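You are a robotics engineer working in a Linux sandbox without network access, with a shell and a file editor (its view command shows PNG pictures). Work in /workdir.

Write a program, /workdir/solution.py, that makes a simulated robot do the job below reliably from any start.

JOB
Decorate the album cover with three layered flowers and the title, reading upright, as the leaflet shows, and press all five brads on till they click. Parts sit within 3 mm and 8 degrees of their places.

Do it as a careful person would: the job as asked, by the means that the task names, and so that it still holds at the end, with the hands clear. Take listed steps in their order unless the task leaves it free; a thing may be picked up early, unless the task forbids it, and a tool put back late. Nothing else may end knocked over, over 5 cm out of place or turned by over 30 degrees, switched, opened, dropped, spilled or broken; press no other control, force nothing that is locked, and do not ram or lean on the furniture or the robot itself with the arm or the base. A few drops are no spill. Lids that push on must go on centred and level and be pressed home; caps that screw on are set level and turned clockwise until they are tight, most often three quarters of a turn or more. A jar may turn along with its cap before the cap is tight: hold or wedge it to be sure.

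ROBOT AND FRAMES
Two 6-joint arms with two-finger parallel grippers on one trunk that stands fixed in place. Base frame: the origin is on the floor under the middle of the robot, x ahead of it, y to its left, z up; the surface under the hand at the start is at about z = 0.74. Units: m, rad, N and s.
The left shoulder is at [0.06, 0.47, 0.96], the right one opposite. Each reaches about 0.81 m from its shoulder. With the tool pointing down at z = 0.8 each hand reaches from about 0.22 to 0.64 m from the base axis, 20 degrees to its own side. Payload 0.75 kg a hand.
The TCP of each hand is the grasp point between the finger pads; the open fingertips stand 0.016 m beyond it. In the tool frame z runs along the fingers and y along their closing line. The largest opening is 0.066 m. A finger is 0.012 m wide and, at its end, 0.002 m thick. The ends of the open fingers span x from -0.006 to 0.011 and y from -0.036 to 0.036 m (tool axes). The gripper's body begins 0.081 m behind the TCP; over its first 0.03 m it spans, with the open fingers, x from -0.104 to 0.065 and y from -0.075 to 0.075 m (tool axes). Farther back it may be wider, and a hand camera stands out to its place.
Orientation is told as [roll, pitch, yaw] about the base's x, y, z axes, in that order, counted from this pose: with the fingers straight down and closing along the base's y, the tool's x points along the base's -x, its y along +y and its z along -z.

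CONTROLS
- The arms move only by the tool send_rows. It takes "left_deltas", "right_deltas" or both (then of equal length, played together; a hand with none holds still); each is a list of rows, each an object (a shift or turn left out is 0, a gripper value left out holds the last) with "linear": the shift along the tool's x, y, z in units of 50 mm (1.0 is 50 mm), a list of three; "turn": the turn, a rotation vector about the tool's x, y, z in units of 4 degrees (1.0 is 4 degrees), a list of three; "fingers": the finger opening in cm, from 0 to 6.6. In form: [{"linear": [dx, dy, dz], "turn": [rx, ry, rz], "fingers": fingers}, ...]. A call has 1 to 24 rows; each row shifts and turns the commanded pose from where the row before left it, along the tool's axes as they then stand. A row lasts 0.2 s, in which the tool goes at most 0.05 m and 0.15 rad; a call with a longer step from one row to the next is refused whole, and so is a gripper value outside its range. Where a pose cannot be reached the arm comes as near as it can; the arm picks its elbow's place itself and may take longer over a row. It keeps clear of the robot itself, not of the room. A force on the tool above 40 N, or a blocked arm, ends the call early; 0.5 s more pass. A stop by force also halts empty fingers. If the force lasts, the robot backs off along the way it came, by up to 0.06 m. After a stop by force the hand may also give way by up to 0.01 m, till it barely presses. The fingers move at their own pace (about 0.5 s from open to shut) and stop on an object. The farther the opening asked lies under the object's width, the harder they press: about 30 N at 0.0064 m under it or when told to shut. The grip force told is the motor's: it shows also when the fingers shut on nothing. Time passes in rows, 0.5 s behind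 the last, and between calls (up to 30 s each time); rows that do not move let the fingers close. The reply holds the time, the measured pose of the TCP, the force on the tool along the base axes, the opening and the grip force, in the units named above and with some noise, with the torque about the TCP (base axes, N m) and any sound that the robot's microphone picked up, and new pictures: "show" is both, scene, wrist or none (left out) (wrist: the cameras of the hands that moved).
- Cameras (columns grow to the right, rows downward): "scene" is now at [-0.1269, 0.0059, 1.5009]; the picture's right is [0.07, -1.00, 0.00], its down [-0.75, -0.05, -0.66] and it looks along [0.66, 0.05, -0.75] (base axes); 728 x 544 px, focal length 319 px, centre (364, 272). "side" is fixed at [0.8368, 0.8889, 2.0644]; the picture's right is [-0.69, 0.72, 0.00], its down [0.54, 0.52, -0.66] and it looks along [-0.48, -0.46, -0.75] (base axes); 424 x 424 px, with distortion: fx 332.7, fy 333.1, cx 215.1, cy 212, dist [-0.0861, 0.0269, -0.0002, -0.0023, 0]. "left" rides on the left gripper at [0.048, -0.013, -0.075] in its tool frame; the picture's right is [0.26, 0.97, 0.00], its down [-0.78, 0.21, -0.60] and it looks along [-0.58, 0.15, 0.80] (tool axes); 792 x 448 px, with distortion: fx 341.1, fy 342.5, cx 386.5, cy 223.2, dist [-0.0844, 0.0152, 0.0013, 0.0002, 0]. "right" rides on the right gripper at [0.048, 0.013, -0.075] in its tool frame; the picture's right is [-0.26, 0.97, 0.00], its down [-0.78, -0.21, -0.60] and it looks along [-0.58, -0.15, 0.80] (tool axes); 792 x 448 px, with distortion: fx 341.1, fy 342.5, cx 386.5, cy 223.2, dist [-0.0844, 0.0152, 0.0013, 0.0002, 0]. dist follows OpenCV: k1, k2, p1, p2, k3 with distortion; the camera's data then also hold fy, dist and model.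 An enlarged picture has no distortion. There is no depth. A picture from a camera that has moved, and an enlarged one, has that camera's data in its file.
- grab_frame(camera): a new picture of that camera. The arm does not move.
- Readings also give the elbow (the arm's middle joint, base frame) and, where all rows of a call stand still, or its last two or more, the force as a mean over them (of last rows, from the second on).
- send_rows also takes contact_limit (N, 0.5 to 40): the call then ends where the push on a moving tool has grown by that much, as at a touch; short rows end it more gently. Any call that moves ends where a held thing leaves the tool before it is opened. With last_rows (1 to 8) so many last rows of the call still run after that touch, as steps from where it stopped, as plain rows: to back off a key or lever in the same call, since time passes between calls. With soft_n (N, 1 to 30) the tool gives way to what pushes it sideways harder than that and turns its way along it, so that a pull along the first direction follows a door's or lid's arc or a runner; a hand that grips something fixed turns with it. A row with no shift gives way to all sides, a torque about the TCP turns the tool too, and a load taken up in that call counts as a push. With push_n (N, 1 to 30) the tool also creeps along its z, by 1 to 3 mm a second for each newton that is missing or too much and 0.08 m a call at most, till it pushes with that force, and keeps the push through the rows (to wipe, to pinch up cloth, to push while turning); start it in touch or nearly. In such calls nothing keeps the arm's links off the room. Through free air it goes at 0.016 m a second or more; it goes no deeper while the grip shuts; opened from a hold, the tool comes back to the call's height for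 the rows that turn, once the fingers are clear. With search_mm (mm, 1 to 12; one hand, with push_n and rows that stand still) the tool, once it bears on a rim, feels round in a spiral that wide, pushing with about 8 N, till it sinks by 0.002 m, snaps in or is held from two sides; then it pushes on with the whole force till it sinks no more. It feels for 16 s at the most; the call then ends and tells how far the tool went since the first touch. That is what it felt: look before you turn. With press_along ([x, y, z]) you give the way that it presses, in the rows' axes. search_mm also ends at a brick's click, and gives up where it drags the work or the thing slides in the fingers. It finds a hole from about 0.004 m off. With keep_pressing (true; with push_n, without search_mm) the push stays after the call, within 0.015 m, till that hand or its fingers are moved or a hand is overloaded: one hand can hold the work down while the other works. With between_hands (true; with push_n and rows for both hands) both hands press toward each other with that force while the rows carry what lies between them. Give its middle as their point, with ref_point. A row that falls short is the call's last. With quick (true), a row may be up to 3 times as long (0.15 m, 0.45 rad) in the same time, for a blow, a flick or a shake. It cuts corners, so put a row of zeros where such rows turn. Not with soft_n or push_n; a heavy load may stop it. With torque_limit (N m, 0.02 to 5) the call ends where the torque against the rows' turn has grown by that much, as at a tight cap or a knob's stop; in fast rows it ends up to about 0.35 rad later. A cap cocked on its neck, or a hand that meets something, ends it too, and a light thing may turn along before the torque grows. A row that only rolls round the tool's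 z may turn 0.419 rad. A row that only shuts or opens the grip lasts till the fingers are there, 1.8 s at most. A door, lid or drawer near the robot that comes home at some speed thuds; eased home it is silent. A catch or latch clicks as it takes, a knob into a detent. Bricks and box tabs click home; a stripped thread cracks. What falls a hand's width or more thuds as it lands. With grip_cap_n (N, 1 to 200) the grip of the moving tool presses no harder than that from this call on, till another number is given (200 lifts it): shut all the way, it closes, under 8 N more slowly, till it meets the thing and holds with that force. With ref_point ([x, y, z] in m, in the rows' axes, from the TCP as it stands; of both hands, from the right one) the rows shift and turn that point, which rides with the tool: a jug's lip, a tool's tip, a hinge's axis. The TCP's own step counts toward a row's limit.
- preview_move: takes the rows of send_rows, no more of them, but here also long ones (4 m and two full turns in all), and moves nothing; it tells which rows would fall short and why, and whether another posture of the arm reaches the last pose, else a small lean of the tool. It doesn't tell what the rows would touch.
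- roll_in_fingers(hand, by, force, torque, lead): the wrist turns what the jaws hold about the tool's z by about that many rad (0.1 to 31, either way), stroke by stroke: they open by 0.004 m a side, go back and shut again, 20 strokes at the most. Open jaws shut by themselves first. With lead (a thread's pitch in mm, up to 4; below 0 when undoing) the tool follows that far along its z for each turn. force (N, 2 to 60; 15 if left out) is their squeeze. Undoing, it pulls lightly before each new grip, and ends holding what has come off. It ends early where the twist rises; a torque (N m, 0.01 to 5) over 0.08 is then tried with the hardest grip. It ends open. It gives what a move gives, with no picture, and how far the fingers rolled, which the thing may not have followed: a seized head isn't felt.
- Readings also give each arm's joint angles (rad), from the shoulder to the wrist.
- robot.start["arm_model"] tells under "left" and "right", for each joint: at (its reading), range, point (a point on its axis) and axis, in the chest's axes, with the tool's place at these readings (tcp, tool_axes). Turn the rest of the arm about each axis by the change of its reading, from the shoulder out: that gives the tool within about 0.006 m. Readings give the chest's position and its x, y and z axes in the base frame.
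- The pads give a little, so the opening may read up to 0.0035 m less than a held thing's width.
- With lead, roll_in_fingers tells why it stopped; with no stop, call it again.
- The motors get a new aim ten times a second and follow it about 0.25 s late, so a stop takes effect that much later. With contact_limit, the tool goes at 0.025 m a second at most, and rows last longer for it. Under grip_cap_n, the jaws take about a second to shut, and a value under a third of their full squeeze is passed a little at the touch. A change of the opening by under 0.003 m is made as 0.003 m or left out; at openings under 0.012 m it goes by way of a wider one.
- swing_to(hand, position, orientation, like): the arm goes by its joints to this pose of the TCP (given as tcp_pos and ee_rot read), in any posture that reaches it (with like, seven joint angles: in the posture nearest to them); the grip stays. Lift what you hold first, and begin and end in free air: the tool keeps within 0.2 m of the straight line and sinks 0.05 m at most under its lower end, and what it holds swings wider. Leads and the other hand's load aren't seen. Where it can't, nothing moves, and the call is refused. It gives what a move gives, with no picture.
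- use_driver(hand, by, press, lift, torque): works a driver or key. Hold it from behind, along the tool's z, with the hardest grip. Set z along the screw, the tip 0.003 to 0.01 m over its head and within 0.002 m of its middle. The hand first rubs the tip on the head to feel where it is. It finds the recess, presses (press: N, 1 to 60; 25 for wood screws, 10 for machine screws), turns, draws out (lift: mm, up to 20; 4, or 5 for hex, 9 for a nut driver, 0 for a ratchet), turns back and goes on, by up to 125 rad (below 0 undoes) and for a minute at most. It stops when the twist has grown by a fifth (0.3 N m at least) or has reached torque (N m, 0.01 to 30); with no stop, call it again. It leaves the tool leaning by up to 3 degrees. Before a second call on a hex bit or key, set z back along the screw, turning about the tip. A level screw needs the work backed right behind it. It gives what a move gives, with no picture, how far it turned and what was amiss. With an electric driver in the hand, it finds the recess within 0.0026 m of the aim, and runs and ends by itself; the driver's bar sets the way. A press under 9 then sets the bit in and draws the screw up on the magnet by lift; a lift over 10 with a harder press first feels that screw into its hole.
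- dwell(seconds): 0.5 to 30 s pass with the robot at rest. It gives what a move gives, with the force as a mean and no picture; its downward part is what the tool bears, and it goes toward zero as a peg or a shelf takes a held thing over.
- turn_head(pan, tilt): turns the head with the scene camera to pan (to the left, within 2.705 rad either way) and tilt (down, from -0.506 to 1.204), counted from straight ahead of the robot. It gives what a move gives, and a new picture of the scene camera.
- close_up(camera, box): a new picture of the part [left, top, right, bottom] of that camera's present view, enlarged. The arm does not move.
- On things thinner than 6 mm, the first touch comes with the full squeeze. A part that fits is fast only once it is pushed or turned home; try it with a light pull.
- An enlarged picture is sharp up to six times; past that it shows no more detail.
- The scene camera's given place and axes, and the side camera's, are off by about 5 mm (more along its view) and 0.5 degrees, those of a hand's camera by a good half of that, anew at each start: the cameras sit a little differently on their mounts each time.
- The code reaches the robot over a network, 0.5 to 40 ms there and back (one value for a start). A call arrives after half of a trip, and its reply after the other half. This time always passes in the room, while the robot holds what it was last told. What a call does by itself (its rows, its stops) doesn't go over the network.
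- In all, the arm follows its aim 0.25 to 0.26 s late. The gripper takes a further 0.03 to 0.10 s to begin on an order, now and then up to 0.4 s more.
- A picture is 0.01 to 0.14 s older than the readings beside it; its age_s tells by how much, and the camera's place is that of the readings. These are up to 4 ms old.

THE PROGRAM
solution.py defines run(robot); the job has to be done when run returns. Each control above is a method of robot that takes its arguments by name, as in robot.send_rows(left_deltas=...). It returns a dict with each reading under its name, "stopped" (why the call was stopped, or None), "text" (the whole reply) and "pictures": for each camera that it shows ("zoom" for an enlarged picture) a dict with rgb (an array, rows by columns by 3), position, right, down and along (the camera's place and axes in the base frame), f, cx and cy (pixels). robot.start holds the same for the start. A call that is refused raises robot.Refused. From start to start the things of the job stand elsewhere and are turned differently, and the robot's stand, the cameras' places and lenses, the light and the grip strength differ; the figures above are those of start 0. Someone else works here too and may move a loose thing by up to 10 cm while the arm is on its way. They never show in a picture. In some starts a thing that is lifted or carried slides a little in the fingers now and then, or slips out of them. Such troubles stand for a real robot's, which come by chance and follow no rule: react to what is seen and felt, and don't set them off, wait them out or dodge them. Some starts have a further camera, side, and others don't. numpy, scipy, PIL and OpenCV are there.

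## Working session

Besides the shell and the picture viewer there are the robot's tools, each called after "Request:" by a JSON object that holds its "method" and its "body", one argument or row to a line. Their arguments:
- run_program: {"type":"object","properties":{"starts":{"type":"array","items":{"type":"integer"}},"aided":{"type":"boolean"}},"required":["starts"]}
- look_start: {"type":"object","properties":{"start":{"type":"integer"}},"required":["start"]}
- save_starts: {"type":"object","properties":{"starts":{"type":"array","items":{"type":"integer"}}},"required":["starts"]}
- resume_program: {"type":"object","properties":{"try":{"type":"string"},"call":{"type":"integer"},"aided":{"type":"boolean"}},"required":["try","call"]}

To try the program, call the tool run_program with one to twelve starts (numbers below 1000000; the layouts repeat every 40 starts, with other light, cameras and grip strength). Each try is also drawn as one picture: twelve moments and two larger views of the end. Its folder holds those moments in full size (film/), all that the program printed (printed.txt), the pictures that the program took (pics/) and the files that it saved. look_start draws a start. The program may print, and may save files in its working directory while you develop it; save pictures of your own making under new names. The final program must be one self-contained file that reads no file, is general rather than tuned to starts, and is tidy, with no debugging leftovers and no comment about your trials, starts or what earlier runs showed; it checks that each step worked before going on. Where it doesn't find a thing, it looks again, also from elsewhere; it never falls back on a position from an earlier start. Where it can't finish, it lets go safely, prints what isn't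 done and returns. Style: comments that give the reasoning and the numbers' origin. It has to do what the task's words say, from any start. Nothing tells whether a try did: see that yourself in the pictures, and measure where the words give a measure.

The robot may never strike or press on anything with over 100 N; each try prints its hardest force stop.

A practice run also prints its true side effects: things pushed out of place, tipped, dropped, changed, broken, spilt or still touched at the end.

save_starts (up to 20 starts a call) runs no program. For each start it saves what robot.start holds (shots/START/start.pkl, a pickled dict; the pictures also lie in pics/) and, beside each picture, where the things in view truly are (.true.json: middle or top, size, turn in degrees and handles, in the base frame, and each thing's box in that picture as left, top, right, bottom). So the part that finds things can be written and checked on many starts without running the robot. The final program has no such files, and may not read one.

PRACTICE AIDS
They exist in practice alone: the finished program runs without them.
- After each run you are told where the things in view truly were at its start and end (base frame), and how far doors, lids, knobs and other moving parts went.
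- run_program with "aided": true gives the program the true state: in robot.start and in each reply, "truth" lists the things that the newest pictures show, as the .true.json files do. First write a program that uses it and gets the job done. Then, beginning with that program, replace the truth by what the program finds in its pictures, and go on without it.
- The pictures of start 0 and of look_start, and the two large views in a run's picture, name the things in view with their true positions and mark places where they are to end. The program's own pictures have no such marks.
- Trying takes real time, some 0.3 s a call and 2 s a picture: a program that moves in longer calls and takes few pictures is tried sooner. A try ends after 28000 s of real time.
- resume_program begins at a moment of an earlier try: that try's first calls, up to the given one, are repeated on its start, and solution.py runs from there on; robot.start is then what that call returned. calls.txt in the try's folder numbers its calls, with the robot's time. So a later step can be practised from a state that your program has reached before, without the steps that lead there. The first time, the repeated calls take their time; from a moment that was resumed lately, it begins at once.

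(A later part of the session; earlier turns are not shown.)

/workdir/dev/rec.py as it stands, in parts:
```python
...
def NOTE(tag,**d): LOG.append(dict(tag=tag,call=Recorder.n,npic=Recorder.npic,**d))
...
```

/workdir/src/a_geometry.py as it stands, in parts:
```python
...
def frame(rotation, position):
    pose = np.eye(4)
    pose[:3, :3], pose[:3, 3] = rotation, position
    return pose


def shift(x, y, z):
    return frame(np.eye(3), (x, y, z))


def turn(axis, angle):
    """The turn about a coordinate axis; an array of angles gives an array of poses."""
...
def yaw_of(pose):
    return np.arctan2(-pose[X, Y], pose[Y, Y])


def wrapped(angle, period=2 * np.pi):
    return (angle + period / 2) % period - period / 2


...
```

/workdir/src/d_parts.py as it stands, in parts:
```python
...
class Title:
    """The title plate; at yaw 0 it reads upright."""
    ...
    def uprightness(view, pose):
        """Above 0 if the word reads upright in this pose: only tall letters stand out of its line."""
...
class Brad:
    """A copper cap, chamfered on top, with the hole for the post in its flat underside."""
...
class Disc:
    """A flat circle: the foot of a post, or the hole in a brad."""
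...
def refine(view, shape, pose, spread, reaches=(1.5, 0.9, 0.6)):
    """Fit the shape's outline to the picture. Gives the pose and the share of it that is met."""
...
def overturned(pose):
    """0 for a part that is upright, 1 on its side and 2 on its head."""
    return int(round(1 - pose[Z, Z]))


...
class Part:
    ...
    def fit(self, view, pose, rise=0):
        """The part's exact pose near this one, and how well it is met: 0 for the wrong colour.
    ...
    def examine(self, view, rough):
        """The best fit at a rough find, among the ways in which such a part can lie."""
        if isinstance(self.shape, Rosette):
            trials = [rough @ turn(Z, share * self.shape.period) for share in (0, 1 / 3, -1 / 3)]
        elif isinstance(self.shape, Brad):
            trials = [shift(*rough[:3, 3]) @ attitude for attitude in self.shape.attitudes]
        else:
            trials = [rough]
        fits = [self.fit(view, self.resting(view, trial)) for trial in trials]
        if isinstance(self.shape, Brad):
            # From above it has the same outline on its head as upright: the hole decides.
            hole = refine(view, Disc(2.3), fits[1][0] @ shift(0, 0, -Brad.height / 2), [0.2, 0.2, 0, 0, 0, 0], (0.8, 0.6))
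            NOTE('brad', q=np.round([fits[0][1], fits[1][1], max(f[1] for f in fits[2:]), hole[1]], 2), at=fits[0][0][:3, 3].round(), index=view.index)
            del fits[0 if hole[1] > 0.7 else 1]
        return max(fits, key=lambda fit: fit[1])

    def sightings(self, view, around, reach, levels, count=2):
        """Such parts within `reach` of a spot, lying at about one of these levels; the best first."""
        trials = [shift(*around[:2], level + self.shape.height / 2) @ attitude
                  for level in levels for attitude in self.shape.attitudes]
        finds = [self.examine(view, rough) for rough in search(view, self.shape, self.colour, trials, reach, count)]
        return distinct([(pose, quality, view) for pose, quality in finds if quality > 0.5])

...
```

```bash
cd /workdir; cat src/e_plan.py
```

```text
# ---------------------------------------------------------------------------------------------
# Choosing the hand and the grip
# ---------------------------------------------------------------------------------------------

HOVER = 48.0                            # the toe's height on the way: 20 over a finished flower
TILTS = np.array([0, 8, 15, 20, 25, 30, 35, 40, 43, 46, 49, -48])
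# A brad taken at the first of these tilts and set down at the second has made a quarter turn.
OVERTURNING = list(TILTS).index(40), list(TILTS).index(-48)

DECK_EDGE, DECK_TOP = 180.0, 835.0      # the plate that bears the arms, in the base frame

Block = namedtuple("Block", "pose half_x half_y rounding top")
Move = namedtuple("Move", "cost arm take put station")


def fixtures(board):
    """What stands in the hand's way at all times, as upright blocks."""
    blocks = [Block(shift(0, 0, 0), 2000, 2000, 0, -BOARD_THICKNESS),
              Block(shift(0, 0, 0), *BOARD_HALF, 0, 0),
              Block(shift(*COVER_MIDDLE, 0), COVER_HALF, COVER_HALF, 0, COVER_TOP),
              Block(inv(board), DECK_EDGE, 700, 0, DECK_TOP - board[Z, 3])]
    blocks += [Block(shift(*TITLE_REST, 0) @ shift(0, y, 0), 22, 3, 0, TITLE_REST_TOP) for y in (-28, 28)]
    for stand in STANDS:
        blocks += [Block(shift(*stand, 0), 0, 0, 6, STAND_TOP), Block(shift(*stand, 0), 0, 0, 2, PIN_TOP)]
    for quarter in range(4):            # each corner of the cover lies in a bracket
        corner = shift(*COVER_MIDDLE, 0) @ turn(Z, quarter * np.pi / 2) @ shift(COVER_HALF, COVER_HALF, 0)
        blocks += [Block(corner @ shift(4, -11, 0), 4, 19, 0, 8), Block(corner @ shift(-11, 4, 0), 19, 4, 0, 8)]
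    return blocks


def clearance(points, blocks):
    """How far the points along the last but one axis stay from all blocks; below 0 inside."""
    least = np.full(points.shape[:-2], 99.0)
    for block in blocks:
        beyond = abs(apply(inv(block.pose), points)[..., :2]) - (block.half_x, block.half_y)
        level = norm(np.maximum(beyond, 0), axis=-1) + np.minimum(beyond.max(-1), 0) - block.rounding
        least = np.minimum(least, np.maximum(level, points[..., Z] - block.top).min(-1))
    return least


def hand_points(opening):
    """Points on the fingers, and on the gripper's rail, camera and bracket, in the toe's frame."""
    fingers = Fingers(opening)
    sections = [fingers.section(side, back) for side in (-1, 1) for back in (0, 4, 8, 12, 17, 23, 30, 38)]
    walls = [np.linspace(a, b, 4)[:3] for corners in sections for a, b in zip(corners, np.roll(corners, 1, 0))]
    body = [*itertools.product((-25, 25), (-75, 75), (-97, -127)),
            *itertools.product((-102, 67), range(-24, 25, 12), (-97, -112, -127))]
    return np.vstack(walls), np.array(body, float)


def shortfall(value, least, ample):
    """A cost that grows from 0 at `ample` to 1 at `least`, and forbids what is less."""
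    return np.where(value < least, np.inf, np.maximum((ample - value) / (ample - least), 0) ** 2)


def strain(q):
    """The cost of a posture: near a joint's end, a straight elbow or a straight wrist, the hand
    cannot be steered finely."""
    room = np.minimum(q - Arm.LOWEST, Arm.HIGHEST - q)
    return (8 * shortfall(room[..., 1], 0.02, 0.3) + 4 * shortfall(room[..., 2], 0.05, 0.5)
            + 4 * shortfall(np.minimum(q[..., 4], room[..., 4]), 0.2, 0.6)
            + 4 * shortfall(room[..., 5], 0.06, 0.25) + 0.3 * q[..., 3] ** 2)


class Station:
    """A pose in which a part may rest, with the cost of each heading and tilt of the hand there."""

    def __init__(self, shape, pose, arms, blocks, final=False):
        self.pose, self.final = pose, final
        self.overturned = overturned(pose)
        self.round = shape.period == 0 and self.overturned != 1
        headings = np.degrees(yaw_of(pose)) + (np.arange(0, 360, 90) if self.overturned == 1 else shape.grips)
        x, y, z = pose[:3, 3]
        # Only where it lies on a stand or on the rests can the fingers reach below a part.
        raised = z - ground(pose) > TITLE_REST_TOP and norm((x, y) - np.r_[STANDS, [TITLE_REST]], axis=1).min() < 15
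        depth = shape.grip_depth if raised else min(shape.grip_depth, half_height(shape, pose) - 1.2)
        toe_height = z - depth
        # The part's middle is to lie on the fingers' middle line, 3 mm from their low edge.
        leans = np.array([shift((depth * np.sin(lean) - 3) / np.cos(lean), 0, 0) @ attitude(0, tilt)
                          for tilt, lean in zip(TILTS, np.radians(TILTS))])
        self.toes = shift(x, y, toe_height) @ turn(Z, np.radians(headings))[:, None] @ leans

        fingers, body = (points @ np.swapaxes(self.toes[..., :3, :3], -1, -2) + self.toes[..., None, :3, 3]
                         for points in hand_points(shape.width + 7))
        near = [block for block in blocks
                if block.top > toe_height - 0.5 and clearance(pose[None, :3, 3], [block]) < 75]
        # The leaflet stands behind the board and behind any stray brad, leaning back by 1 in 3.
        leaflet = (max(BOARD_HALF[X] + 25, x + 20) + (body[..., Z] + BOARD_THICKNESS) / 3 - body[..., X]).min(-1)
        crowding = (12 * shortfall(clearance(fingers, near), -1, 6) + 6 * shortfall(clearance(body, blocks), 2, 15)
                    + 6 * shortfall(leaflet, -5, 15) + ((abs(TILTS) - 28) / 20) ** 2)
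        self.joints = {arm: arm.joints_for(self.toes) for arm in arms}
        self.costs = {arm: crowding + np.maximum(strain(self.joints[arm]),
                                                 strain(arm.joints_for(shift(0, 0, HOVER - toe_height) @ self.toes)))
                      for arm in arms}


def best_move(start, end, arms, from_here=False):
    """The cheapest way to carry a part between two stations in one grip; its cost may be infinite."""
    moves = []
    for arm in arms:
        take = start.costs[arm] + from_here * 0.3 * np.sqrt(norm(start.joints[arm] - arm.q, axis=-1))
        if start.overturned == end.overturned:
            tilts = (np.flatnonzero(TILTS >= 0),) * 2
            allowed = start.round | np.eye(len(take), dtype=bool)
        else:                           # the end that points away from the hand goes down
            tilts = [OVERTURNING[0]], [OVERTURNING[1]]
            allowed = np.outer(*[station.round | (np.arange(len(station.toes)) == 0) for station in (start, end)])
            allowed &= start.overturned == end.overturned + 1 and not end.final
        roll = abs(start.joints[arm][:, None, tilts[0], 5] - end.joints[arm][None, :, tilts[1], 5])
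        cost = 3 + take[:, None, tilts[0]] + end.costs[arm][None, :, tilts[1]] + 0.2 * roll
        cost[~allowed] = np.inf
        i, j, k = np.unravel_index(cost.argmin(), cost.shape)
        moves.append(Move(cost[i, j, k], arm, start.toes[i, tilts[0][k]], end.toes[j, tilts[1][k]], end))
    return min(moves, key=lambda move: move.cost)


def relay_stations(part, arms, blocks):
    """Free, flat spots to set the part down on the way: one for either hand and one for both."""
    spots = lattice((0, 0, 0), BOARD_HALF - 45, 10).reshape(-1, 3)
    spots[:, Z] = [ground(shift(*spot)) for spot in spots]
    needed = part.shape.radius + 25
    edge = abs(abs(spots[:, :2] - COVER_MIDDLE).max(1) - COVER_HALF)
    room = clearance(spots[:, None], [block for block in blocks if block.top > COVER_TOP])
    spots = spots[(room > needed) & (edge > needed - 15)]
    distances = np.array([norm((apply(arm.board, spots) - arm.chain.shoulder)[:, :2], axis=1) for arm in arms])
    awkward = abs(distances - 450)
    stations = []
    for spot in spots[np.unique([*awkward.argmin(1), awkward.max(0).argmin()])]:
        poses = [shift(*spot) @ shift(0, 0, part.shape.height / 2) @ turn(Z, yaw)
                 for yaw in (np.arange(12) * np.pi / 6 if part.shape.period else [0])]
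        if overturned(part.pose):
            poses.append(poses[0] @ turn(Y, np.pi))
            poses += [shift(*spot) @ shift(0, 0, part.shape.radius) @ turn(Z, yaw) @ turn(Y, -np.pi / 2)
                      for yaw in np.arange(12) * np.pi / 6]
        stations += [Station(part.shape, pose, arms, blocks) for pose in poses]
    return stations


def next_move(part, arms, blocks):
    """The first move of the cheapest way to the part's place. Mostly it is the only one; a part
    out of one hand's reach is relayed, and a brad that lies overturned is stood up."""
    start = Station(part.shape, part.pose, arms, blocks)
    end = Station(part.shape, part.place, arms, blocks, final=True)
    direct = best_move(start, end, arms, True)
    if direct.cost < 9:
        return direct
    stations = relay_stations(part, arms, blocks)
    remaining = {station: best_move(station, end, arms).cost for station in stations}
    best = direct
    while remaining and min(remaining.values()) + 3 < best.cost:          # Dijkstra, from the goal back
        station = min(remaining, key=remaining.get)
        cost = remaining.pop(station)
        move = best_move(start, station, arms, True)
        best = min(best, move._replace(cost=move.cost + cost), key=lambda move: move.cost)
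        for other in remaining:
            remaining[other] = min(remaining[other], best_move(other, station, arms).cost + cost)
    if np.isinf(best.cost):
        raise Trouble(f"no hand gets at the {part.name}")
    return best
```

```bash
cd /workdir; cat src/f_job.py
```

```text
# ---------------------------------------------------------------------------------------------
# The job
# ---------------------------------------------------------------------------------------------

# From the leaflet: about where each flower's post is, and its colours from the bottom up.
FLOWERS = [((90, 45), ("yellow", "orange", "white")),
           ((95, -55), ("red", "pink", "yellow")),
           ((-15, 58), ("white", "brown", "teal"))]
TITLE_POSTS = [(-10, -8), (-10, -82)]
FLOWER_TIP, TITLE_TIP = 22.0, 12.0
# The higher a layer lies on the post, the less room is left for the fingertips under it.
LAYERS = {"large": Rosette(26.0, 8, (25.24, 1.03, 0.25, -0.23), grip_depth=5.5),
          "medium": Rosette(19.7, 7, (19.30, 0.79, 0, -0.14), grip_depth=5.0),
          "small": Rosette(14.1, 6, (13.80, 0.55, -0.13), grip_depth=4.5)}


class Job:
    def __init__(self, robot):
        self.robot = robot
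        self.arms = [Arm(robot, hand) for hand in ("left", "right")]
        self.board = self.map = self.overview = None
        self.parts, self.posts = [], []

    # ----- Looking -----

    def zoom(self, points):
        """An enlarged picture of the head camera that holds these points."""
        pixels, size = self.overview.project(points), self.overview.size
        half = (np.ptp(pixels, axis=0) / size).max() * size / 2
        middle = np.clip((pixels.min(0) + pixels.max(0)) / 2, half, size - half)
        box = np.r_[middle - half, middle + half].round().astype(int).tolist()
        return View(self.robot.close_up(camera="scene", box=box)["pictures"]["zoom"], self.overview.pose)

    TILES = list(itertools.product((-70, 110), (230, 0, -230)))

    def tiles(self):
        """The whole board and its rim, enlarged, with the arms out of the way."""
        for arm in self.arms:
            arm.park()
        return [self.zoom(np.array(list(itertools.product((x - 105, x + 105), (y - 130, y + 130), [0]))))
                for x, y in self.TILES]

    def map_board(self):
        for arm in self.arms:
            arm.park()
        picture = self.robot.grab_frame(camera="scene")["pictures"]["scene"]
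        self.overview = View(picture, inv(find_board(picture)) @ told_pose(picture))
        views = self.tiles()
        self.map = BoardMap(views)
        self.overview.pose = views[0].pose
        seen = told_pose(picture) @ inv(self.overview.pose)
        self.board = shift(*seen[:2, 3], TABLE_HEIGHT + BOARD_THICKNESS) @ turn(Z, yaw_of(seen))
        for arm in self.arms:
            arm.board = self.board
        return views

    def find_post(self, views, near, tip):
        foot = Part("post", Disc(5.65), "cream", shift(*near, COVER_TOP), tip)
        view = min(views, key=lambda view: view.off_centre(foot.place[:3, 3]))
        found = foot.sightings(view, near, 15, [COVER_TOP])
        if not found:
            raise Trouble("a post is not where the leaflet shows it")
        self.posts.append(Block(found[0][0], 0, 0, 2.5, tip))
        return found[0][0]

    def list_parts(self, views):
        """The parts in the leaflet's order: layer by layer, then the title, then the brads."""
        posts = [self.find_post(views, near, FLOWER_TIP) for near, _ in FLOWERS]
        for layer, (size, shape) in enumerate(LAYERS.items()):
            for post, (_, colours) in zip(posts, FLOWERS):
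                self.parts.append(Part(f"{size} {colours[layer]} rosette", shape, colours[layer],
                                       post @ shift(0, 0, (layer + 0.5) * shape.height), FLOWER_TIP))
        left, right = (self.find_post(views, near, TITLE_TIP) for near in TITLE_POSTS)
        along = (left - right)[:3, 3]
        place = (left + right) / 2 @ turn(Z, np.arctan2(-along[X], along[Y])) @ shift(0, 0, Title.height / 2)
        self.parts.append(Part("title", Title(), "cream", place, TITLE_TIP))
        seats = ([(post @ shift(0, 0, len(LAYERS) * Rosette.height), FLOWER_TIP) for post in posts]
                 + [(post @ shift(0, 0, Title.height), TITLE_TIP) for post in (left, right)])
        brad = Brad()
        for number, (seat, tip) in enumerate(seats, 1):
            self.parts.append(Part(f"brad {number}", brad, "copper", seat @ shift(0, 0, Brad.height / 2), tip))

    def is_new(self, shape, pose):
        """Whether a find is a loose part, and neither a finished one nor an empty stand."""
        if isinstance(shape, Brad) and norm(pose[:2, 3] - STANDS, axis=1).min() < 9:
            return False
        return not any(part.done and part.shape is shape and apart(part.place, pose) < 10 for part in self.parts)

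    def survey(self, views):
        """Find the parts that are still loose in the head camera's pictures."""
        for shape, kin in itertools.groupby([part for part in self.parts if not part.done], lambda part: part.shape):
            kin = list(kin)
            finds = [find for part in (kin[:1] if isinstance(shape, Brad) else kin)
                     for view, middle in zip(views, self.TILES)
                     for find in part.sightings(view, middle, 140, [6], 8 if isinstance(shape, Brad) else 2)]
            taken = [part.place for part in self.parts if part.done and part.shape is shape]
            finds = [(pose, quality, view) for pose, quality, view in distinct(finds) if self.is_new(shape, pose)
                     and all(apart(view.slid(pose, place[Z, 3]), place) > 8 for place in taken)]
            # Parts of one shape share out the finds by colour, which keeps orange and brown apart.
            gaps = np.array([[part.off_colour(view, pose) - 0.02 * quality + 1e-4 * rank for pose, quality, view in finds]
                             for rank, part in enumerate(kin)])
            for part in kin:
                part.pose = None
            for row, column in zip(*linear_sum_assignment(np.minimum(gaps, 0.09))):
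                if gaps[row, column] < 0.09:
                    kin[row].pose = finds[column][0]
        NOTE('survey', parts=[(p.name, p.pose, p.place) for p in self.parts], pics=[v.index for v in views], pose=views[0].pose, B=self.board)

    def look(self, arm, **options):
        """A picture from the hand at rest, matched to the map; the arm learns from it where it is."""
        arm.send([arm.aim], show="wrist", **options)
        view = View(arm.reply["pictures"][arm.hand], arm.tool @ arm.mount)
        first = not arm.calibration.sightings
        Fingers(arm.width).hide(view, arm.pose)
        try:
            self.map.register([view], 45 if first else 11)
            before = arm.pose  # dev
            arm.sighted(view.pose)
            NOTE('look', hand=arm.hand, index=view.index, jump=(arm.pose - before)[:3, 3], cam=view.pose)
            arm.grey = view.grey
        except Trouble:
            NOTE('blind', hand=arm.hand, index=view.index)
            if first:
                raise
            view.pose, view.grey = arm.tool @ arm.mount, arm.grey   # off the map the readings must do
        return view

    def clear_way_for(self, arm):
        for other in self.arms:
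            if other is not arm:
                other.park()

    def look_from_above(self, arm, spot, height):
        self.clear_way_for(arm)
        outward = np.r_[spot, 0] - apply(inv(self.board), arm.chain.shoulder) * (1, 1, 0)
        heading = np.degrees(np.arctan2(outward[Y], outward[X])) + 25 * arm.chain.sign
        toe = (*spot, height) - outward * max(0, 1 - 660 / norm(outward))       # as far as it gets with ease
        arm.travel(shift(*toe) @ attitude(heading, 30), fingers=Arm.WIDEST)
        return self.look(arm)

    def calibrate(self, arm):
        """The first sightings, over the ferns, which unlike the grid don't repeat."""
        views = [self.look_from_above(arm, spot, height)
                 for spot, height in (((-10, -50 * arm.chain.sign), 80), ((70, 0), 55))]
        toe, quality = max((measure_toe(view, arm) for view in views), key=lambda fit: fit[1])
        NOTE('toe', hand=arm.hand, toe=toe, quality=quality)
        if quality < 0.5:
            raise Trouble(f"the {arm.hand} hand's fingertips are not seen")
        arm.toe = toe

    def locate(self, part, view, around, reach):
        """Update the part's pose from a hand's picture; it is None if the part isn't there."""
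        others = [other.pose for other in self.parts
                  if other is not part and other.shape is part.shape and other.pose is not None]
        levels = {around[Z, 3] - half_height(part.shape, around), ground(around), ground(shift(20, 0, 0) @ around)}
        finds = [find for find in part.sightings(view, around[:2, 3], reach, levels, 4)
                 if self.is_new(part.shape, find[0]) and all(apart(find[0], other) > 8 for other in others)]
        if not finds:
            part.pose = None
            NOTE('missing', name=part.name, pic=view.index, cam=view.pose, pose=around)
            return
        part.pose = finds[0][0]
        sized, quality = part.fit(view, part.pose, rise=3)
        NOTE('found', name=part.name, pic=view.index, cam=view.pose, pose=part.pose, quality=finds[0][1], over=overturned(part.pose), free=(sized, quality), up=Title.uprightness(view, part.pose) if isinstance(part.shape, Title) else 0)
        if not isinstance(part.shape, Brad) and quality > finds[0][1] and sized[Z, 3] > part.pose[Z, 3] + 2.5:
            part.pose = sized           # it lies on something, or hangs on its post

    def find(self, part):
        """Look for a lost part: with the head, then with the hands, first behind the board's edge."""
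        views = self.tiles()
        self.map.register(views, 5)
        self.survey(views)
        for x, y in itertools.product((150, 10, -130), (-200, -330, -70, 70, 200, 330)):
            if part.pose is not None:
                return
            arm = self.arms[int(apply(self.board, (x, y, 0))[Y] < 0)]
            view = self.look_from_above(arm, (x, y), 80)
            for spot in lattice(view.pose[:3, 3], 70, 70).reshape(-1, 3):
                if part.pose is None:
                    self.locate(part, view, shift(*spot[:2], part.shape.height / 2), 38)
        if part.pose is None:
            raise Lost(f"the {part.name} is nowhere to be seen")

    # ----- Handling -----

    def blocks(self, moved):
        return fixtures(self.board) + self.posts + [
            Block(shift(*part.pose[:3, 3]) @ turn(Z, yaw_of(part.pose)), *part.shape.footprint,
                  part.pose[Z, 3] + half_height(part.shape, part.pose))
            for part in self.parts if part is not moved and part.pose is not None]

    def approach(self, part):
        """Plan the part's next move and bring the hand over it. Gives that move, and the grip as
        the toe's pose in the part's frame."""
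        for _ in range(4):
            planned = part.pose
            move = next_move(part, self.arms, self.blocks(part))
            NOTE('move', name=part.name, cost=move.cost, hand=move.arm.hand, take=move.take, put=move.put)
            self.clear_way_for(move.arm)
            move.arm.travel(at_height(move.take, HOVER), fingers=part.shape.width + 16)
            self.locate(part, self.look(move.arm), planned, 25)
            if part.pose is None:
                break
            change = twist(inv(planned) @ part.pose)
            if norm(change[:3]) < 3 and norm(change[3:]) < 0.15:
                return move, inv(planned) @ move.take
        raise Trouble(f"the {part.name} is no longer where it was seen")

    def pick(self, arm, part, grip):
        """Take the part under the hand and lift it. Gives its pose in the toe's frame."""
        take = part.pose @ grip
        clear = part.pose[Z, 3] + half_height(part.shape, part.pose) + 10
        arm.line(at_height(take, clear), fingers=part.shape.width + 8)
        arm.settle(at_height(take, clear - 3), across=2, height=5)
        arm.line(shift(0, 0, 2) @ take, step=3)
        arm.settle(take, across=0.9, height=0.9)
        before = arm.pose
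        view = self.look(arm, fingers=0, grip_cap_n=part.shape.squeeze)
        pose, quality = part.fit(view, shift(0, 0, max(0, arm.pose[Z, 3] - before[Z, 3])) @ part.pose)
        NOTE('gripped', name=part.name, pic=view.index, cam=view.pose, pose=pose, quality=quality, free=part.fit(view, pose, 3), before=before, toe=arm.pose, take=take, width=arm.width)
        if not part.held_at(arm.width):
            raise Trouble(f"the fingers have missed the {part.name}")
        held = inv(arm.pose) @ pose
        arm.sink(-6)
        arm.line(at_height(arm.pose, HOVER))
        return held

    def measure_held(self, arm, part, held):
        """The part's pose in the toe's frame, anew: it may have slid in the fingers."""
        view = self.look(arm)
        expected = arm.pose @ held
        rise = 0 if isinstance(part.shape, Brad) else 3
        pose, quality = part.fit(view, expected, rise)
        if quality < 0.6:
            trials = [shift(0, 0, -drop) @ expected for drop in (0, 4)]
            fits = [part.fit(view, rough @ turn(Z, angle), rise) for angle in (0, -0.2, 0.2)
                    for rough in search(view, part.shape, part.colour, trials, 12, 1)]
            pose, quality = max([(pose, quality)] + fits, key=lambda fit: fit[1])
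        NOTE('held', name=part.name, pic=view.index, cam=view.pose, pose=pose, quality=quality, free=part.fit(view, pose, 3), change=twist(inv(expected) @ pose)[[0, 1, 2, 5]] * (1, 1, 1, 57.3), width=arm.width, place=part.place)
        if quality < 0.3 or not part.held_at(arm.width):
            raise Trouble(f"the {part.name} does not sit in the fingers as it should")
        return inv(arm.pose) @ pose

    def thread(self, arm, part, held, target):
        """Lower the held part's hole over the post's tip. Gives its pose in the toe's frame."""
        half = part.shape.height / 2
        on_tip = part.tip + half
        held = self.measure_held(arm, part, held)
        arm.line(at_height(target, on_tip + 8) @ inv(held), step=6)
        for _ in range(6):
            held = self.measure_held(arm, part, held)
            entry = at_height(target, on_tip - 0.3) @ inv(held)
            if not arm.reaches(entry):
                break
            # The title has to meet two posts at once, so it may hardly be turned.
            arm.settle(entry, across=0.55, height=2.2, angle=0.012 if isinstance(part.shape, Title) else 0.03,
                       point=apply(held, (0, 0, -half)), above=4)
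            above = arm.pose @ held  # dev
            arm.sink((arm.pose @ held)[Z, 3] - on_tip + 5)
            if (arm.pose @ held)[Z, 3] > on_tip - 2:
                arm.sink(6)
            NOTE('sunk', name=part.name, above=above, pose=arm.pose @ held, place=part.place, tip=on_tip)
            held = self.measure_held(arm, part, held)
            if (arm.pose @ held)[Z, 3] < on_tip - 1.5 and apart(arm.pose @ held, target) < 1.8:
                return held
            arm.sink(-6)
        raise Trouble(f"the {part.name} does not go onto its post")

    def press_home(self, arm, part, held):
        for force in (6, 12, 18, 24, 30, 34):
            arm.press(force)
            clicked = "click" in arm.reply["text"]
            NOTE('press', force=force, clicked=clicked, read=arm.reply[arm.hand + '_force'])
            self.measure_held(arm, part, held)
            if clicked:
                return
        raise Trouble(f"{part.name} does not click")

    def let_go(self, arm):
        arm.send([arm.aim], fingers=arm.width + 10)
        if arm.pose[Z, 3] < HOVER - 10:
            arm.sink(-6)
            arm.line(at_height(arm.pose, HOVER))

    def set_down(self, arm, held, target):
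        """Lower the part until it, or a fingertip, rests lightly on the board."""
        goal = target @ inv(held)
        arm.line(shift(0, 0, 8) @ goal, step=8)
        for _ in range(6):
            height = arm.pose[Z, 3]
            arm.sink(6)
            if height - arm.pose[Z, 3] < 1.5 and arm.pose[Z, 3] < goal[Z, 3] + 8:
                return
        raise Trouble("the hand does not find the board")

    def carry(self, part):
        """One move of a part, to its place or to a spot on the way there, and a look at the result."""
        move, grip = self.approach(part)
        arm = move.arm
        target = frame((move.put @ inv(grip))[:3, :3], move.station.pose[:3, 3])
        held = self.pick(arm, part, grip)
        arm.travel(at_height(target @ inv(held), HOVER))
        if not move.station.final:
            self.set_down(arm, held, target)
        elif isinstance(part.shape, Brad):
            self.press_home(arm, part, self.thread(arm, part, held, target))
            arm.follow([arm.q])
        else:
            held = self.thread(arm, part, held, target)
            # The fingertips reach lower than the part: they stop just short of the layer below.
            goal = at_height(target @ inv(held), target[Z, 3] - part.shape.height / 2 + 2.5)
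            if goal[Z, 3] < arm.pose[Z, 3] - 1.5:
                arm.line(goal, step=2)
        self.let_go(arm)
        if move.put[Z, X] < 0:          # with the camera below, the hand sees too little
            view = self.look_from_above(arm, target[:2, 3], HOVER)
        else:
            view = self.look(arm)
        self.locate(part, view, target, 25)
        part.done = move.station.final and part.pose is not None and part.in_place()

    def install(self, part):
        for _ in range(8):
            if part.pose is None:
                self.find(part)
            self.carry(part)
            if part.done:
                return

    def work(self):
        views = self.map_board()
        self.list_parts(views)
        self.survey(views)
        for arm in reversed(self.arms):
            self.calibrate(arm)
        for part in self.parts:
            self.install(part)
        self.tiles()


class Lost(Exception):
    pass


def run(robot):
    Job(robot).work()
```

```bash
cd /workdir; cat dev/env.py dev/rec.py dev/build.py dev/tl.py dev/t10.py dev/t12.py; ls; ls tries 2>/dev/null | tail -30
```

```text
import sys,glob,json,pickle,os,time
sys.path.insert(0,'/workdir/dev')
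for _f in sorted(glob.glob('/workdir/src/*.py')): exec(compile(open(_f).read(),_f,'exec'))
def NOTE(*a,**k): NOTES.append((a,k))
NOTES=[]; View.index=None
from tile import tile
from plot import panel
from PIL import Image
np.set_printoptions(suppress=True,linewidth=200,precision=2)
def things(s):
    out=[]
    for f in glob.glob(f'/workdir/shots/{s%40}/pics/*.true.json'):
        for t in json.load(open(f))['things']:
            if 'centre' in t and not any(o['name']==t['name'] and o['centre']==t['centre'] for o in out): out.append(t)
    return out
def true_board(s): return np.r_[[t for t in things(s) if 'board' in t['name']][0]['centre'][:2],.758]*1000
class Run:
    def __init__(s,n):
        s.dir=sorted(glob.glob(f'/workdir/runs/{int(n):03d}_*'))[0] if '_' not in str(n) else '/workdir/runs/'+n
        s.start=int(s.dir.split('start')[1]); s.log=pickle.load(open(s.dir+'/log.pkl','rb'))
        s.files=[f for f in sorted(glob.glob(s.dir+'/pics/*.png'),key=lambda f:(int(os.path.basename(f).split('_')[0]),f)) if not os.path.basename(f).startswith('000')]
        s.meta=[(p,d) for d in s.log if d['tag']=='call' for p in d['reply']['pictures'].values()]
    def __getitem__(s,tag): return [d for d in s.log if d['tag']==tag]
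    def pic(s,i): return dict(s.meta[i][0],rgb=np.array(Image.open(s.files[i]).convert('RGB')))
    def truth(s,i): return s.meta[i][1]['reply'].get('truth')
def runs(a,b=None): return [Run(os.path.basename(d)) for d in sorted(glob.glob('/workdir/runs/*')) if a<=int(os.path.basename(d).split('_')[0])<=(b or a) and os.path.exists(d+'/log.pkl')]
def overlay(v,shape,pose,size=330,label='',extra=()):
    e=np.r_[shape.outline(v,pose),shape.inner]; uv=v.project(apply(pose,e[:,:3])); c=(uv.min(0)+uv.max(0))/2; k=size/((uv.max(0)-uv.min(0)).max()*1.25+16)
    g=np.stack(np.meshgrid(np.arange(size),np.arange(size)),-1); px=(g-size/2)/k+c
    im=(255*(v.at(px)/255)**.75).astype(np.uint8); im[(v.at(px,v.free)==0)&(g.sum(-1)%9==0)]=(0,0,200)
    p,n,sharp=nearest_edges(v,pose,e,.6)
    for a,b,s in zip(uv,p,sharp):
        cv2.circle(im,tuple(((a-c)*k+size/2).round().astype(int).tolist()),1,(0,255,0) if s else (255,0,255),-1)
    for a in extra: cv2.drawMarker(im,tuple(((v.project(np.array(a,float))-c)*k+size/2).round().astype(int).tolist()),(0,255,255),0,8)
    cv2.putText(im,label,(3,12),0,.42,(255,255,255)); return im
def shape_of(name): return Brad() if 'brad' in name else Title() if 'title' in name else LAYERS[name.split()[0]]
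def ht(T): return round(np.degrees(np.arctan2(T[0,1],-T[1,1]))),round(np.degrees(np.arcsin(T[2,0])))
def P(T): return np.r_[T[:3,3],np.degrees(yaw_of(T))].round(1)
import pickle, time, traceback
LOG=[]
def NOTE(tag,**d): LOG.append(dict(tag=tag,call=Recorder.n,npic=Recorder.npic,**d))
class Recorder:
    n=0; npic=0
    def __init__(s,robot):
        s.r=robot; s.start=robot.start; s.Refused=robot.Refused; s.spent={}
        NOTE('start',reply=s.slim(robot.start,False))
    def slim(s,reply,count=True):
        d={k:v for k,v in reply.items() if k not in('pictures','arm_model')}
        d['pictures']={}
        for c,p in (reply.get('pictures') or {}).items():
            if count: p['index']=Recorder.npic; Recorder.npic+=1
            d['pictures'][c]={k:v for k,v in p.items() if k!='rgb'}
        return d
    def __getattr__(s,name):
        def call(**kw):
            t=time.time(); Recorder.n+=1; reply=getattr(s.r,name)(**kw); key=name+('+pic' if reply.get('pictures') else '')
            s.spent[key]=s.spent.get(key,np.zeros(2))+[1,time.time()-t]
            NOTE('call',name=name,kw=kw,reply=s.slim(reply)); return reply
        return call
_follow=Arm.follow
def follow(self,path,lag=0,**kw):
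    q0=self.q
    try: _follow(self,path,lag,**kw)
    finally: NOTE('follow',hand=self.hand,q0=q0,goal=path[-1],prev=([q0]+path)[-2],n=len(path),aim=self.chain.joints(self.aim),q=self.q,lag=lag,kw=kw,pose=self.pose,width=self.width,who=[f.name for f in traceback.extract_stack()[-5:-1]])
Arm.follow=follow
_vinit=View.__init__
def vinit(self,picture,pose): _vinit(self,picture,pose); self.index=picture.get('index')
View.__init__=vinit
_run=run
def run(robot):
    r=Recorder(robot); t=time.time(); c=time.process_time()
    try: _run(r)
    except Exception: print(traceback.format_exc()[-1200:])
    finally:
        pickle.dump(LOG,open('log.pkl','wb'))
        print('real',round(time.time()-t),'cpu',round(time.process_time()-c),{k:v.round().astype(int).tolist() for k,v in r.spent.items()})
import glob,sys,re
src=''.join(open(f).read() for f in sorted(glob.glob('/workdir/src/*.py')))
if __name__=='__main__':
    if len(sys.argv)==1: src=''.join(l for l in src.splitlines(True) if not re.match(r'\s*NOTE\(',l) and not l.rstrip().endswith('# dev'))
    out=src+''.join('\n\n'+open('/workdir/dev/'+f).read() for f in sys.argv[1:]); compile(out,'s','exec')
    open('/workdir/solution.py','w').write(out)
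# timeline: python dev/tl.py 012_start19 [from to] [-f] [-p]
from env import *
r=Run(sys.argv[1]); nums=[int(a) for a in sys.argv[2:] if a[0]!='-']; lo,hi=(nums+[0,99999][len(nums):]); ims=[]
np.set_printoptions(precision=1)
for d in r.log:
    if not lo<=d['call']<=hi: continue
    t=d['tag']; c=d['call']
    if t=='follow' and '-f' in sys.argv: print(c,d['who'][-1][:6],d['n'],d['pose'][:3,3],'step',((d['goal']-d['q0'])*1e3).round().astype(int),'miss',((d['q']-d['goal'])*1e3).round().astype(int),'lag',((d['aim']-d['q'])*1e3).round().astype(int),'w',round(d['width'],1))
    elif t=='call':
        tx=d['reply']['text']; ex=[l for l in tx.split('\n') if any(k in l.lower() for k in('sound','click','thud','stop','short','heard','slid','left the'))]
        if ex: print(c,'  TEXT',' | '.join(ex)[:260])
    elif t=='move': print(c,'MOVE',d['name'],round(d['cost'],1),d['hand'],d['take'][:3,3],ht(d['take']),d['put'][:3,3],ht(d['put']))
    elif t=='survey': print(c,'SURVEY',[(n,None if p is None else P(p).tolist()) for n,p,_ in d['parts']],d['pics'])
    elif t not in('follow','start'):
        s=''
        for k,v in d.items():
            if k in('tag','call','npic','name','cam','place'): continue
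            if k=='free': s+=f' free z{v[0][2,3]:.1f} q{v[1]:.2f}'
            elif np.shape(v)==(4,4): s+=f' {k}{P(v)}'
            elif isinstance(v,float): s+=f' {k} {v:.2f}'
            else: s+=f' {k} {v}'
        if 'place' in d and 'pose' in d: s+=f" off{(d['pose']-d['place'])[:3,3]}"
        if 'pic' in d and r.truth(d['pic']) and 'pose' in d:
            e=min([e for e in r.truth(d['pic']) if 'centre' in e and d['name'].split()[0] in e['name']],key=lambda e:norm(np.array(e['centre'])*1000-true_board(r.start)-d['pose'][:3,3]),default=None)
            if e: s+=f" TRUE{np.array(e['centre'])*1000-true_board(r.start)} {e.get('yaw',0)+90} t{e.get('tilt')}"
        print(c,t,s)
        if '-p' in sys.argv and 'pic' in d and 'pose' in d: ims.append(overlay(View(r.pic(d['pic']),d['cam']),shape_of(d['name']),d['pose'],300,f'{c} {t}'))
if ims: tile(ims[:20],'view/a.png',5)
from env import *
import sys
def NOTE(*a,**k): pass
def fake(s):
    st=pickle.load(open(f'/workdir/shots/{s}/start.pkl','rb')); J=Job(type('F',(),{'start':st})); J.board=shift(*true_board(s))
    for a in J.arms: a.board=J.board; a.q=Arm.PARKED
    def fp(v,near,tip): p=shift(*near,3); J.posts.append(Block(p,0,0,2.5,tip)); return p
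    J.find_post=fp; J.list_parts(None)
    P={f'{n} {c} rosette':(x,y,14.5) for n,y,cs in(('large',265,'white red yellow'),('medium',175,'pink orange brown'),('small',-250,'white teal yellow')) for x,c in zip((80,-10,-100),cs.split())}; P['title']=(-115,0,12)
    br=[t for t in things(s) if 'brad' in t['name']]
    for p in J.parts:
        if p.name in P: p.pose=shift(*P[p.name])
        elif br: t=br.pop(); p.pose=shift(*(np.array(t['centre'])*1000-true_board(s)))@turn(Y,-np.radians(round(t.get('tilt',0)/90)*90))
    return J
def ht(T):
    return round(np.degrees(np.arctan2(T[0,1],-T[1,1]))),round(np.degrees(np.arcsin(T[2,0])))
if __name__=='__main__':
  for s in map(int,sys.argv[1:]):
    J=fake(s); print('start',s,J.board[:2,3])
    for p in J.parts:
        if p.pose is None: continue
        line=f'  {p.name:22s}{p.pose[:3,3]}'
        for k in range(6):
            t=time.time()
            try: m=next_move(p,J.arms,J.blocks(p))
            except Trouble as e: line+=' '+str(e); break
            line+=f' | {m.cost:.1f} {m.arm.hand[0]} {ht(m.take)}>{ht(m.put)} {time.time()-t:.1f}s'; p.pose=m.station.pose; m.arm.q=m.arm.joints_for(m.put)
            if p.pose is p.place: break
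            line+=str(p.pose[:2,3])
        p.done=True; p.pose=p.place; print(line)
# replay the survey on recorded scene zooms
from env import *
PL={f'{n} {c} rosette':(x,y,14.5) for n,y,cs in(('large',265,'white red yellow'),('medium',175,'pink orange brown'),('small',-250,'white teal yellow')) for x,c in zip((80,-10,-100),cs.split())}; PL['title']=(-115,0,12)
for r in runs(*map(int,sys.argv[1:3])):
    m=(r['map']+r['survey'])[0]; sv=[View(r.pic(i),m['pose']) for i in m['pics']]; t=time.time(); NOTES.clear()
    J=Job(type('F',(),{'start':r['start'][0]['reply']})); sv=[min(sv,key=lambda v:v.off_centre(np.r_[c,0.])) for c in J.TILES]
    J.map=BoardMap(sv); J.list_parts(sv); J.survey(sv); out=[]
    for p in J.parts:
        if p.pose is None: out.append('MISSING '+p.name)
        elif p.name in PL:
            if norm(p.pose[:3,3]-PL[p.name])>1 or abs(yaw_of(p.pose))>.04: out.append(f'{p.name} {P(p.pose)}')
        else: out.append(f'{p.pose[:3,3].round()}o{overturned(p.pose)}')
    v=min(sv,key=lambda v:v.off_centre(np.r_[-115,0,0.]))
    print(r.start,round(time.time()-t),'up',round(Title.uprightness(v,shift(-115,0,12)),2),*out); print('    ',[k['q'].tolist() for a,k in NOTES if a[0]=='brad' and k['q'][:3].max()>.4])
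dev
pics
runs
shots
solution.py
src
start0
view
```

View /workdir/start0/pics/000_scene.png

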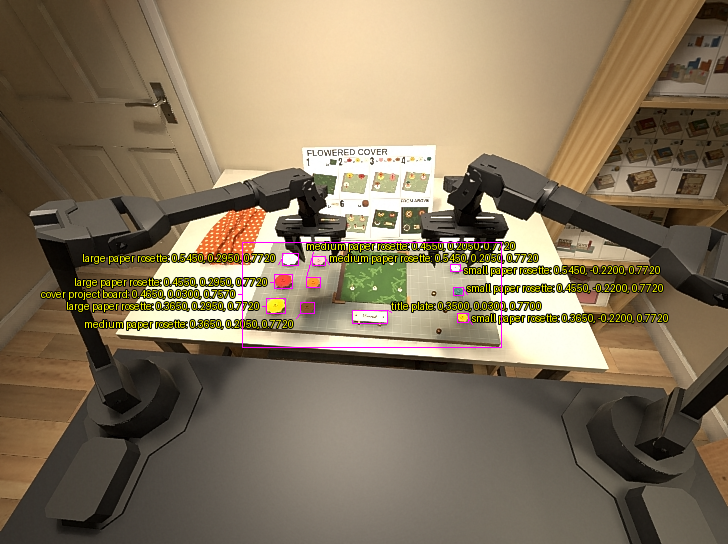

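```bash
cd /workdir; python dev/t10.py 1 0 22 4 15 2>&1 | cut -c1-220
```

```text
start 1 [465. -20.]
  large yellow rosette  [-100.   265.    14.5] | 8.5 l (-18, 35)>(-18, 35) 0.1s
  large red rosette     [-10.  265.   14.5] | 9.1 l (-90, 35)>(-60, 35) 1.2s[ 40. -30.] | 4.0 r (84, 30)>(54, 30) 0.1s
  large white rosette   [ 80.  265.   14.5] | 3.7 l (-90, 25)>(-90, 25) 0.1s
  medium orange rosette [-10.  175.   14.5] | 6.7 l (-54, 25)>(-54, 25) 0.1s
  medium pink rosette   [ 80.  175.   14.5] | 7.1 l (18, 25)>(48, 25) 1.9s[-120.  100.] | 3.3 r (84, 25)>(54, 25) 0.1s
  medium brown rosette  [-100.   175.    14.5] | 3.6 l (18, 25)>(18, 25) 0.0s
  small white rosette   [  80.  -250.    14.5] | 7.3 r (54, 40)>(54, 40) 0.0s
  small yellow rosette  [-100.  -250.    14.5] | 5.9 r (90, 35)>(90, 35) 0.0s
  small teal rosette    [ -10.  -250.    14.5] | 4.1 r (90, 30)>(90, 30) 0.0s
  title                 [-115.    0.   12.] | 3.5 r (90, 25)>(90, 25) 0.0s
  brad 1                [-88. -85.   5.] | 4.4 l (-40, 35)>(-30, 35) 0.2s
  brad 2                [ 101. -226.    5.] | 3.5 r (60, 25)>(60, 25) 0.2s
  brad 3                [-146.  -99.    5.] | 3.5 l (-50, 30)>(-20, 30) 0.2s
  brad 4                [ 127. -264.    5.] | 3.4 r (50, 25)>(80, 25) 0.2s
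  brad 5                [ -64. -162.    5.] | 3.6 r (110, 25)>(130, 25) 0.2s
start 0 [465.  30.]
  large yellow rosette  [-100.   265.    14.5] | 6.1 l (-90, 30)>(-90, 30) 0.1s
  large red rosette     [-10.  265.   14.5] | 8.5 l (-162, 30)>(-42, 30) 0.4s[-120. -130.] | 5.0 r (174, 35)>(54, 35) 0.1s
  large white rosette   [ 80.  265.   14.5] | 3.6 l (18, 25)>(18, 25) 0.1s
  medium orange rosette [-10.  175.   14.5] | 4.9 l (-18, 20)>(-18, 20) 0.0s
  medium pink rosette   [ 80.  175.   14.5] | 8.0 l (18, 25)>(-42, 25) 1.2s[-120. -100.] | 5.0 r (-42, 35)>(18, 35) 0.1s
  medium brown rosette  [-100.   175.    14.5] | 3.7 l (18, 25)>(18, 25) 0.0s
  small white rosette   [  80.  -250.    14.5] | 6.7 r (-18, 25)>(-48, 25) 1.5s[-120.  -90.] | 3.4 l (-48, 25)>(-18, 25) 0.1s
  small yellow rosette  [-100.  -250.    14.5] | 7.4 r (18, 40)>(18, 40) 0.1s
  small teal rosette    [ -10.  -250.    14.5] | 8.1 r (90, 40)>(90, 40) 0.1s
  title                 [-115.    0.   12.] | 3.4 r (90, 25)>(90, 25) 0.0s
  brad 1                [ 112. -186.    5.] | 6.6 r (70, 25)>(100, 25) 0.8s[-120.  -70.] | 3.4 l (-40, 25)>(-20, 25) 0.3s
  brad 2                [ -73. -209.    5.] | 4.3 r (140, 35)>(60, 35) 0.3s
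  brad 3                [-142. -186.    5.] | 4.9 r (130, 35)>(70, 35) 0.2s
  brad 4                [ 184. -215.  -13.] | 25.6 r (0, 25)>(20, 25) 1.6s[-120.  -70.] | 13.9 r (-30, 40)>(-60, -48) 1.3s[-110. -160.] | 8.8 r (-60, 40)>(-50, -48) 1.2s[-120.  -70.] | 3.4 l (-40, 25)>(-30, 25) 0.2s
  brad 5                [ -17. -181.    5.] | 3.6 r (-20, 25)>(-20, 25) 0.2s
start 22 [565.  30.]
  large yellow rosette  [-100.   265.    14.5] | 27.6 l (18, 35)>(-12, 35) 1.0s[40. 20.] | 19.5 l (-48, 40)>(-18, 40) 1.0s
  large red rosette     [-10.  265.   14.5] no hand gets at the large red rosette
  large white rosette   [ 80.  265.   14.5] | 3.9 l (-54, 25)>(-54, 25) 0.1s
  medium orange rosette [-10.  175.   14.5] | 13.2 l (-54, 40)>(-54, 40) 1.5s
  medium pink rosette   [ 80.  175.   14.5] no hand gets at the medium pink rosette
  medium brown rosette  [-100.   175.    14.5] | 4.2 l (-54, 20)>(-54, 20) 0.1s
  small white rosette   [  80.  -250.    14.5] | 19.5 r (18, 35)>(48, 35) 1.4s[-120.   90.] | 9.3 l (12, 40)>(-18, 40) 1.1s
  small yellow rosette  [-100.  -250.    14.5] no hand gets at the small yellow rosette
  small teal rosette    [ -10.  -250.    14.5] | 13.9 r (-54, 35)>(66, 35) 1.4s[-120.   90.] | 4.5 l (66, 20)>(-54, 20) 0.1s
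Traceback (most recent call last):
  File "/workdir/dev/t10.py", line 25, in <module>
    try: m=next_move(p,J.arms,J.blocks(p))
           ~~~~~~~~~^^^^^^^^^^^^^^^^^^^^^^
  File "/workdir/src/e_plan.py", line 149, in next_move
    stations = relay_stations(part, arms, blocks)
  File "/workdir/src/e_plan.py", line 130, in relay_stations
    for spot in spots[np.unique([*awkward.argmin(1), awkward.max(0).argmin()])]:
                                  ~~~~~~~~~~~~~~^^^
ValueError: attempt to get argmin of an empty sequence
```

```bash
cd /workdir; python - <<'E'
import re
p='src/d_parts.py'; s=open(p).read()
old=s[s.index("        if isinstance(self.shape, Brad):\n            # From above"):s.index("    def sightings(")]
new='''        if isinstance(self.shape, Brad):
            # From above it has the same outline on its head as upright: the hole decides.
            underside = fits[1][0] @ shift(0, 0, -Brad.height / 2)
            _, hole = refine(view, Disc(2.3), underside, [0.2, 0.2, 0, 0, 0, 0], (0.8, 0.6))
            NOTE('brad', q=np.round([fits[0][1], fits[1][1], max(f[1] for f in fits[2:]), hole], 2), at=fits[0][0][:3, 3].round(), index=view.index)
            del fits[0 if hole > 0.7 else 1]
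        pose, quality = max(fits, key=lambda fit: fit[1] - 0.07 * (overturned(fit[0]) == 1))
        if isinstance(self.shape, Rosette):
            pose = frame(turn(Z, wrapped(yaw_of(pose), self.shape.period))[:3, :3], pose[:3, 3])
        elif isinstance(self.shape, Title) and Title.uprightness(view, pose) < -0.15:
            pose = pose @ turn(Z, np.pi)
        return pose, quality

'''
s=s.replace(old,new); open(p,'w').write(s)
E
python dev/build.py rec.py; grep -n "rosette" shots/1/pics/*scene*.true.json | head -3; python - <<'E'
import json,glob
for f in glob.glob('/workdir/shots/1/pics/*scene*.true.json'):
    d=json.load(open(f))
    for t in d['things'][:4]: print(t)
    print([k for k in d])
E
```

```text
1:{"time_s": 0.0, "things": [{"name": "large paper rosette", "centre": [0.545, 0.245, 0.772], "size": [0.052, 0.049, 0.005], "yaw": -90.0, "tilt": 0, "foot_top_z": [0.77, 0.775], "box": [270, 185, 288, 200]}, {"name": "large paper rosette", "centre": [0.365, 0.245, 0.772], "size": [0.052, 0.049, 0.005], "yaw": -90.0, "tilt": 0, "foot_top_z": [0.77, 0.775], "box": [257, 239, 279, 256]}, {"name": "large paper rosette", "centre": [0.455, 0.245, 0.772], "size": [0.052, 0.049, 0.005], "yaw": -90.0, "tilt": 0, "foot_top_z": [0.77, 0.775], "box": [263, 210, 284, 227]}, {"name": "medium paper rosette", "centre": [0.365, 0.155, 0.772], "size": [0.039, 0.037, 0.005], "yaw": -90.0, "tilt": 0, "foot_top_z": [0.77, 0.775], "box": [297, 241, 313, 255]}, {"name": "medium paper rosette", "centre": [0.455, 0.155, 0.772], "size": [0.039, 0.037, 0.005], "yaw": -90.0, "tilt": 0, "foot_top_z": [0.77, 0.775], "box": [301, 213, 316, 225]}, {"name": "medium paper rosette", "centre": [0.545, 0.155, 0.772], "size": [0.039, 0.037, 0.005], "yaw": -90.0, "tilt": 0, "foot_top_z": [0.77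, 0.775], "box": [305, 187, 319, 198]}, {"name": "small paper rosette", "centre": [0.455, -0.27, 0.772], "size": [0.028, 0.026, 0.005], "yaw": -90.0, "tilt": 0, "foot_top_z": [0.77, 0.775], "box": [470, 217, 482, 226]}, {"name": "small paper rosette", "centre": [0.545, -0.27, 0.772], "size": [0.028, 0.026, 0.005], "yaw": -90.0, "tilt": 0, "foot_top_z": [0.77, 0.775], "box": [466, 191, 477, 199]}, {"name": "small paper rosette", "centre": [0.365, -0.27, 0.772], "size": [0.028, 0.026, 0.005], "yaw": -90.0, "tilt": 0, "foot_top_z": [0.77, 0.775], "box": [475, 246, 487, 255]}, {"name": "title plate", "centre": [0.35, -0.02, 0.77], "size": [0.094, 0.032, 0.004], "yaw": -90.0, "tilt": 0, "foot_top_z": [0.768, 0.772], "box": [358, 249, 397, 261]}, {"name": "copper brad", "centre": [0.401, -0.182, 0.763], "size": [0.014, 0.014, 0.01], "yaw": 8.0, "tilt": 0, "foot_top_z": [0.758, 0.768], "box": [439, 237, 446, 244]}, {"name": "copper brad", "centre": [0.592, -0.284, 0.763], "size": [0.014, 0.014, 0.01], "yaw": -34.0, "tilt": 0, "foot_top_z": [0.758, 0.768]}, {"name": "copper brad", "centre": [0.319, -0.119, 0.763], "size": [0.014, 0.014, 0.01], "yaw": 26.0, "tilt": 0, "foot_top_z": [0.758, 0.768], "box": [416, 265, 422, 272]}, {"name": "copper brad", "centre": [0.566, -0.246, 0.763], "size": [0.014, 0.014, 0.01], "yaw": 0.0, "tilt": 0, "foot_top_z": [0.758, 0.768]}, {"name": "copper brad", "centre": [0.377, -0.105, 0.763], "size": [0.014, 0.014, 0.01], "yaw": -166.0, "tilt": 0, "foot_top_z": [0.758, 0.768], "box": [409, 245, 415, 251]}, {"name": "cover project board", "centre": [0.465, -0.02, 0.757], "size": [0.69, 0.33, 0.034], "yaw": -90.0, "tilt": 0, "foot_top_z": [0.74, 0.774], "box": [231, 174, 524, 281]}]}
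{'name': 'large paper rosette', 'centre': [0.545, 0.245, 0.772], 'size': [0.052, 0.049, 0.005], 'yaw': -90.0, 'tilt': 0, 'foot_top_z': [0.77, 0.775], 'box': [270, 185, 288, 200]}
{'name': 'large paper rosette', 'centre': [0.365, 0.245, 0.772], 'size': [0.052, 0.049, 0.005], 'yaw': -90.0, 'tilt': 0, 'foot_top_z': [0.77, 0.775], 'box': [257, 239, 279, 256]}
{'name': 'large paper rosette', 'centre': [0.455, 0.245, 0.772], 'size': [0.052, 0.049, 0.005], 'yaw': -90.0, 'tilt': 0, 'foot_top_z': [0.77, 0.775], 'box': [263, 210, 284, 227]}
{'name': 'medium paper rosette', 'centre': [0.365, 0.155, 0.772], 'size': [0.039, 0.037, 0.005], 'yaw': -90.0, 'tilt': 0, 'foot_top_z': [0.77, 0.775], 'box': [297, 241, 313, 255]}
['time_s', 'things']
```

```bash
cd /workdir; python - <<'E'
p='src/d_parts.py'; s=open(p).read()
old=s[s.index("        pose, quality = max(fits, key=lambda fit: fit[1] - 0.07"):s.index("    def sightings(")]
new='''        return max(fits, key=lambda fit: fit[1] - 0.07 * (overturned(fit[0]) == 1))

    def oriented(self, view, pose, expected):
        """Of the poses with the same outline, the one nearest to the expected yaw, unless the
        title's word says otherwise."""
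        if self.shape.period:
            away = yaw_of(pose) - expected
            pose = pose @ turn(Z, wrapped(away, self.shape.period) - away)
        if isinstance(self.shape, Title) and Title.uprightness(view, pose) < -0.25:
            pose = pose @ turn(Z, np.pi)
        return pose

'''
s=s.replace(old,new); open(p,'w').write(s)
p='src/f_job.py'; s=open(p).read()
s=s.replace("""                    kin[row].pose = finds[column][0]
""","""                    pose, _, view = finds[column]
                    kin[row].pose = kin[row].oriented(view, pose, 0)
""")
s=s.replace("""        part.pose = finds[0][0]
""","""        part.pose = part.oriented(view, finds[0][0], yaw_of(around))
""")
open(p,'w').write(s)
E
python dev/build.py rec.py
```

```text
(no output)
```

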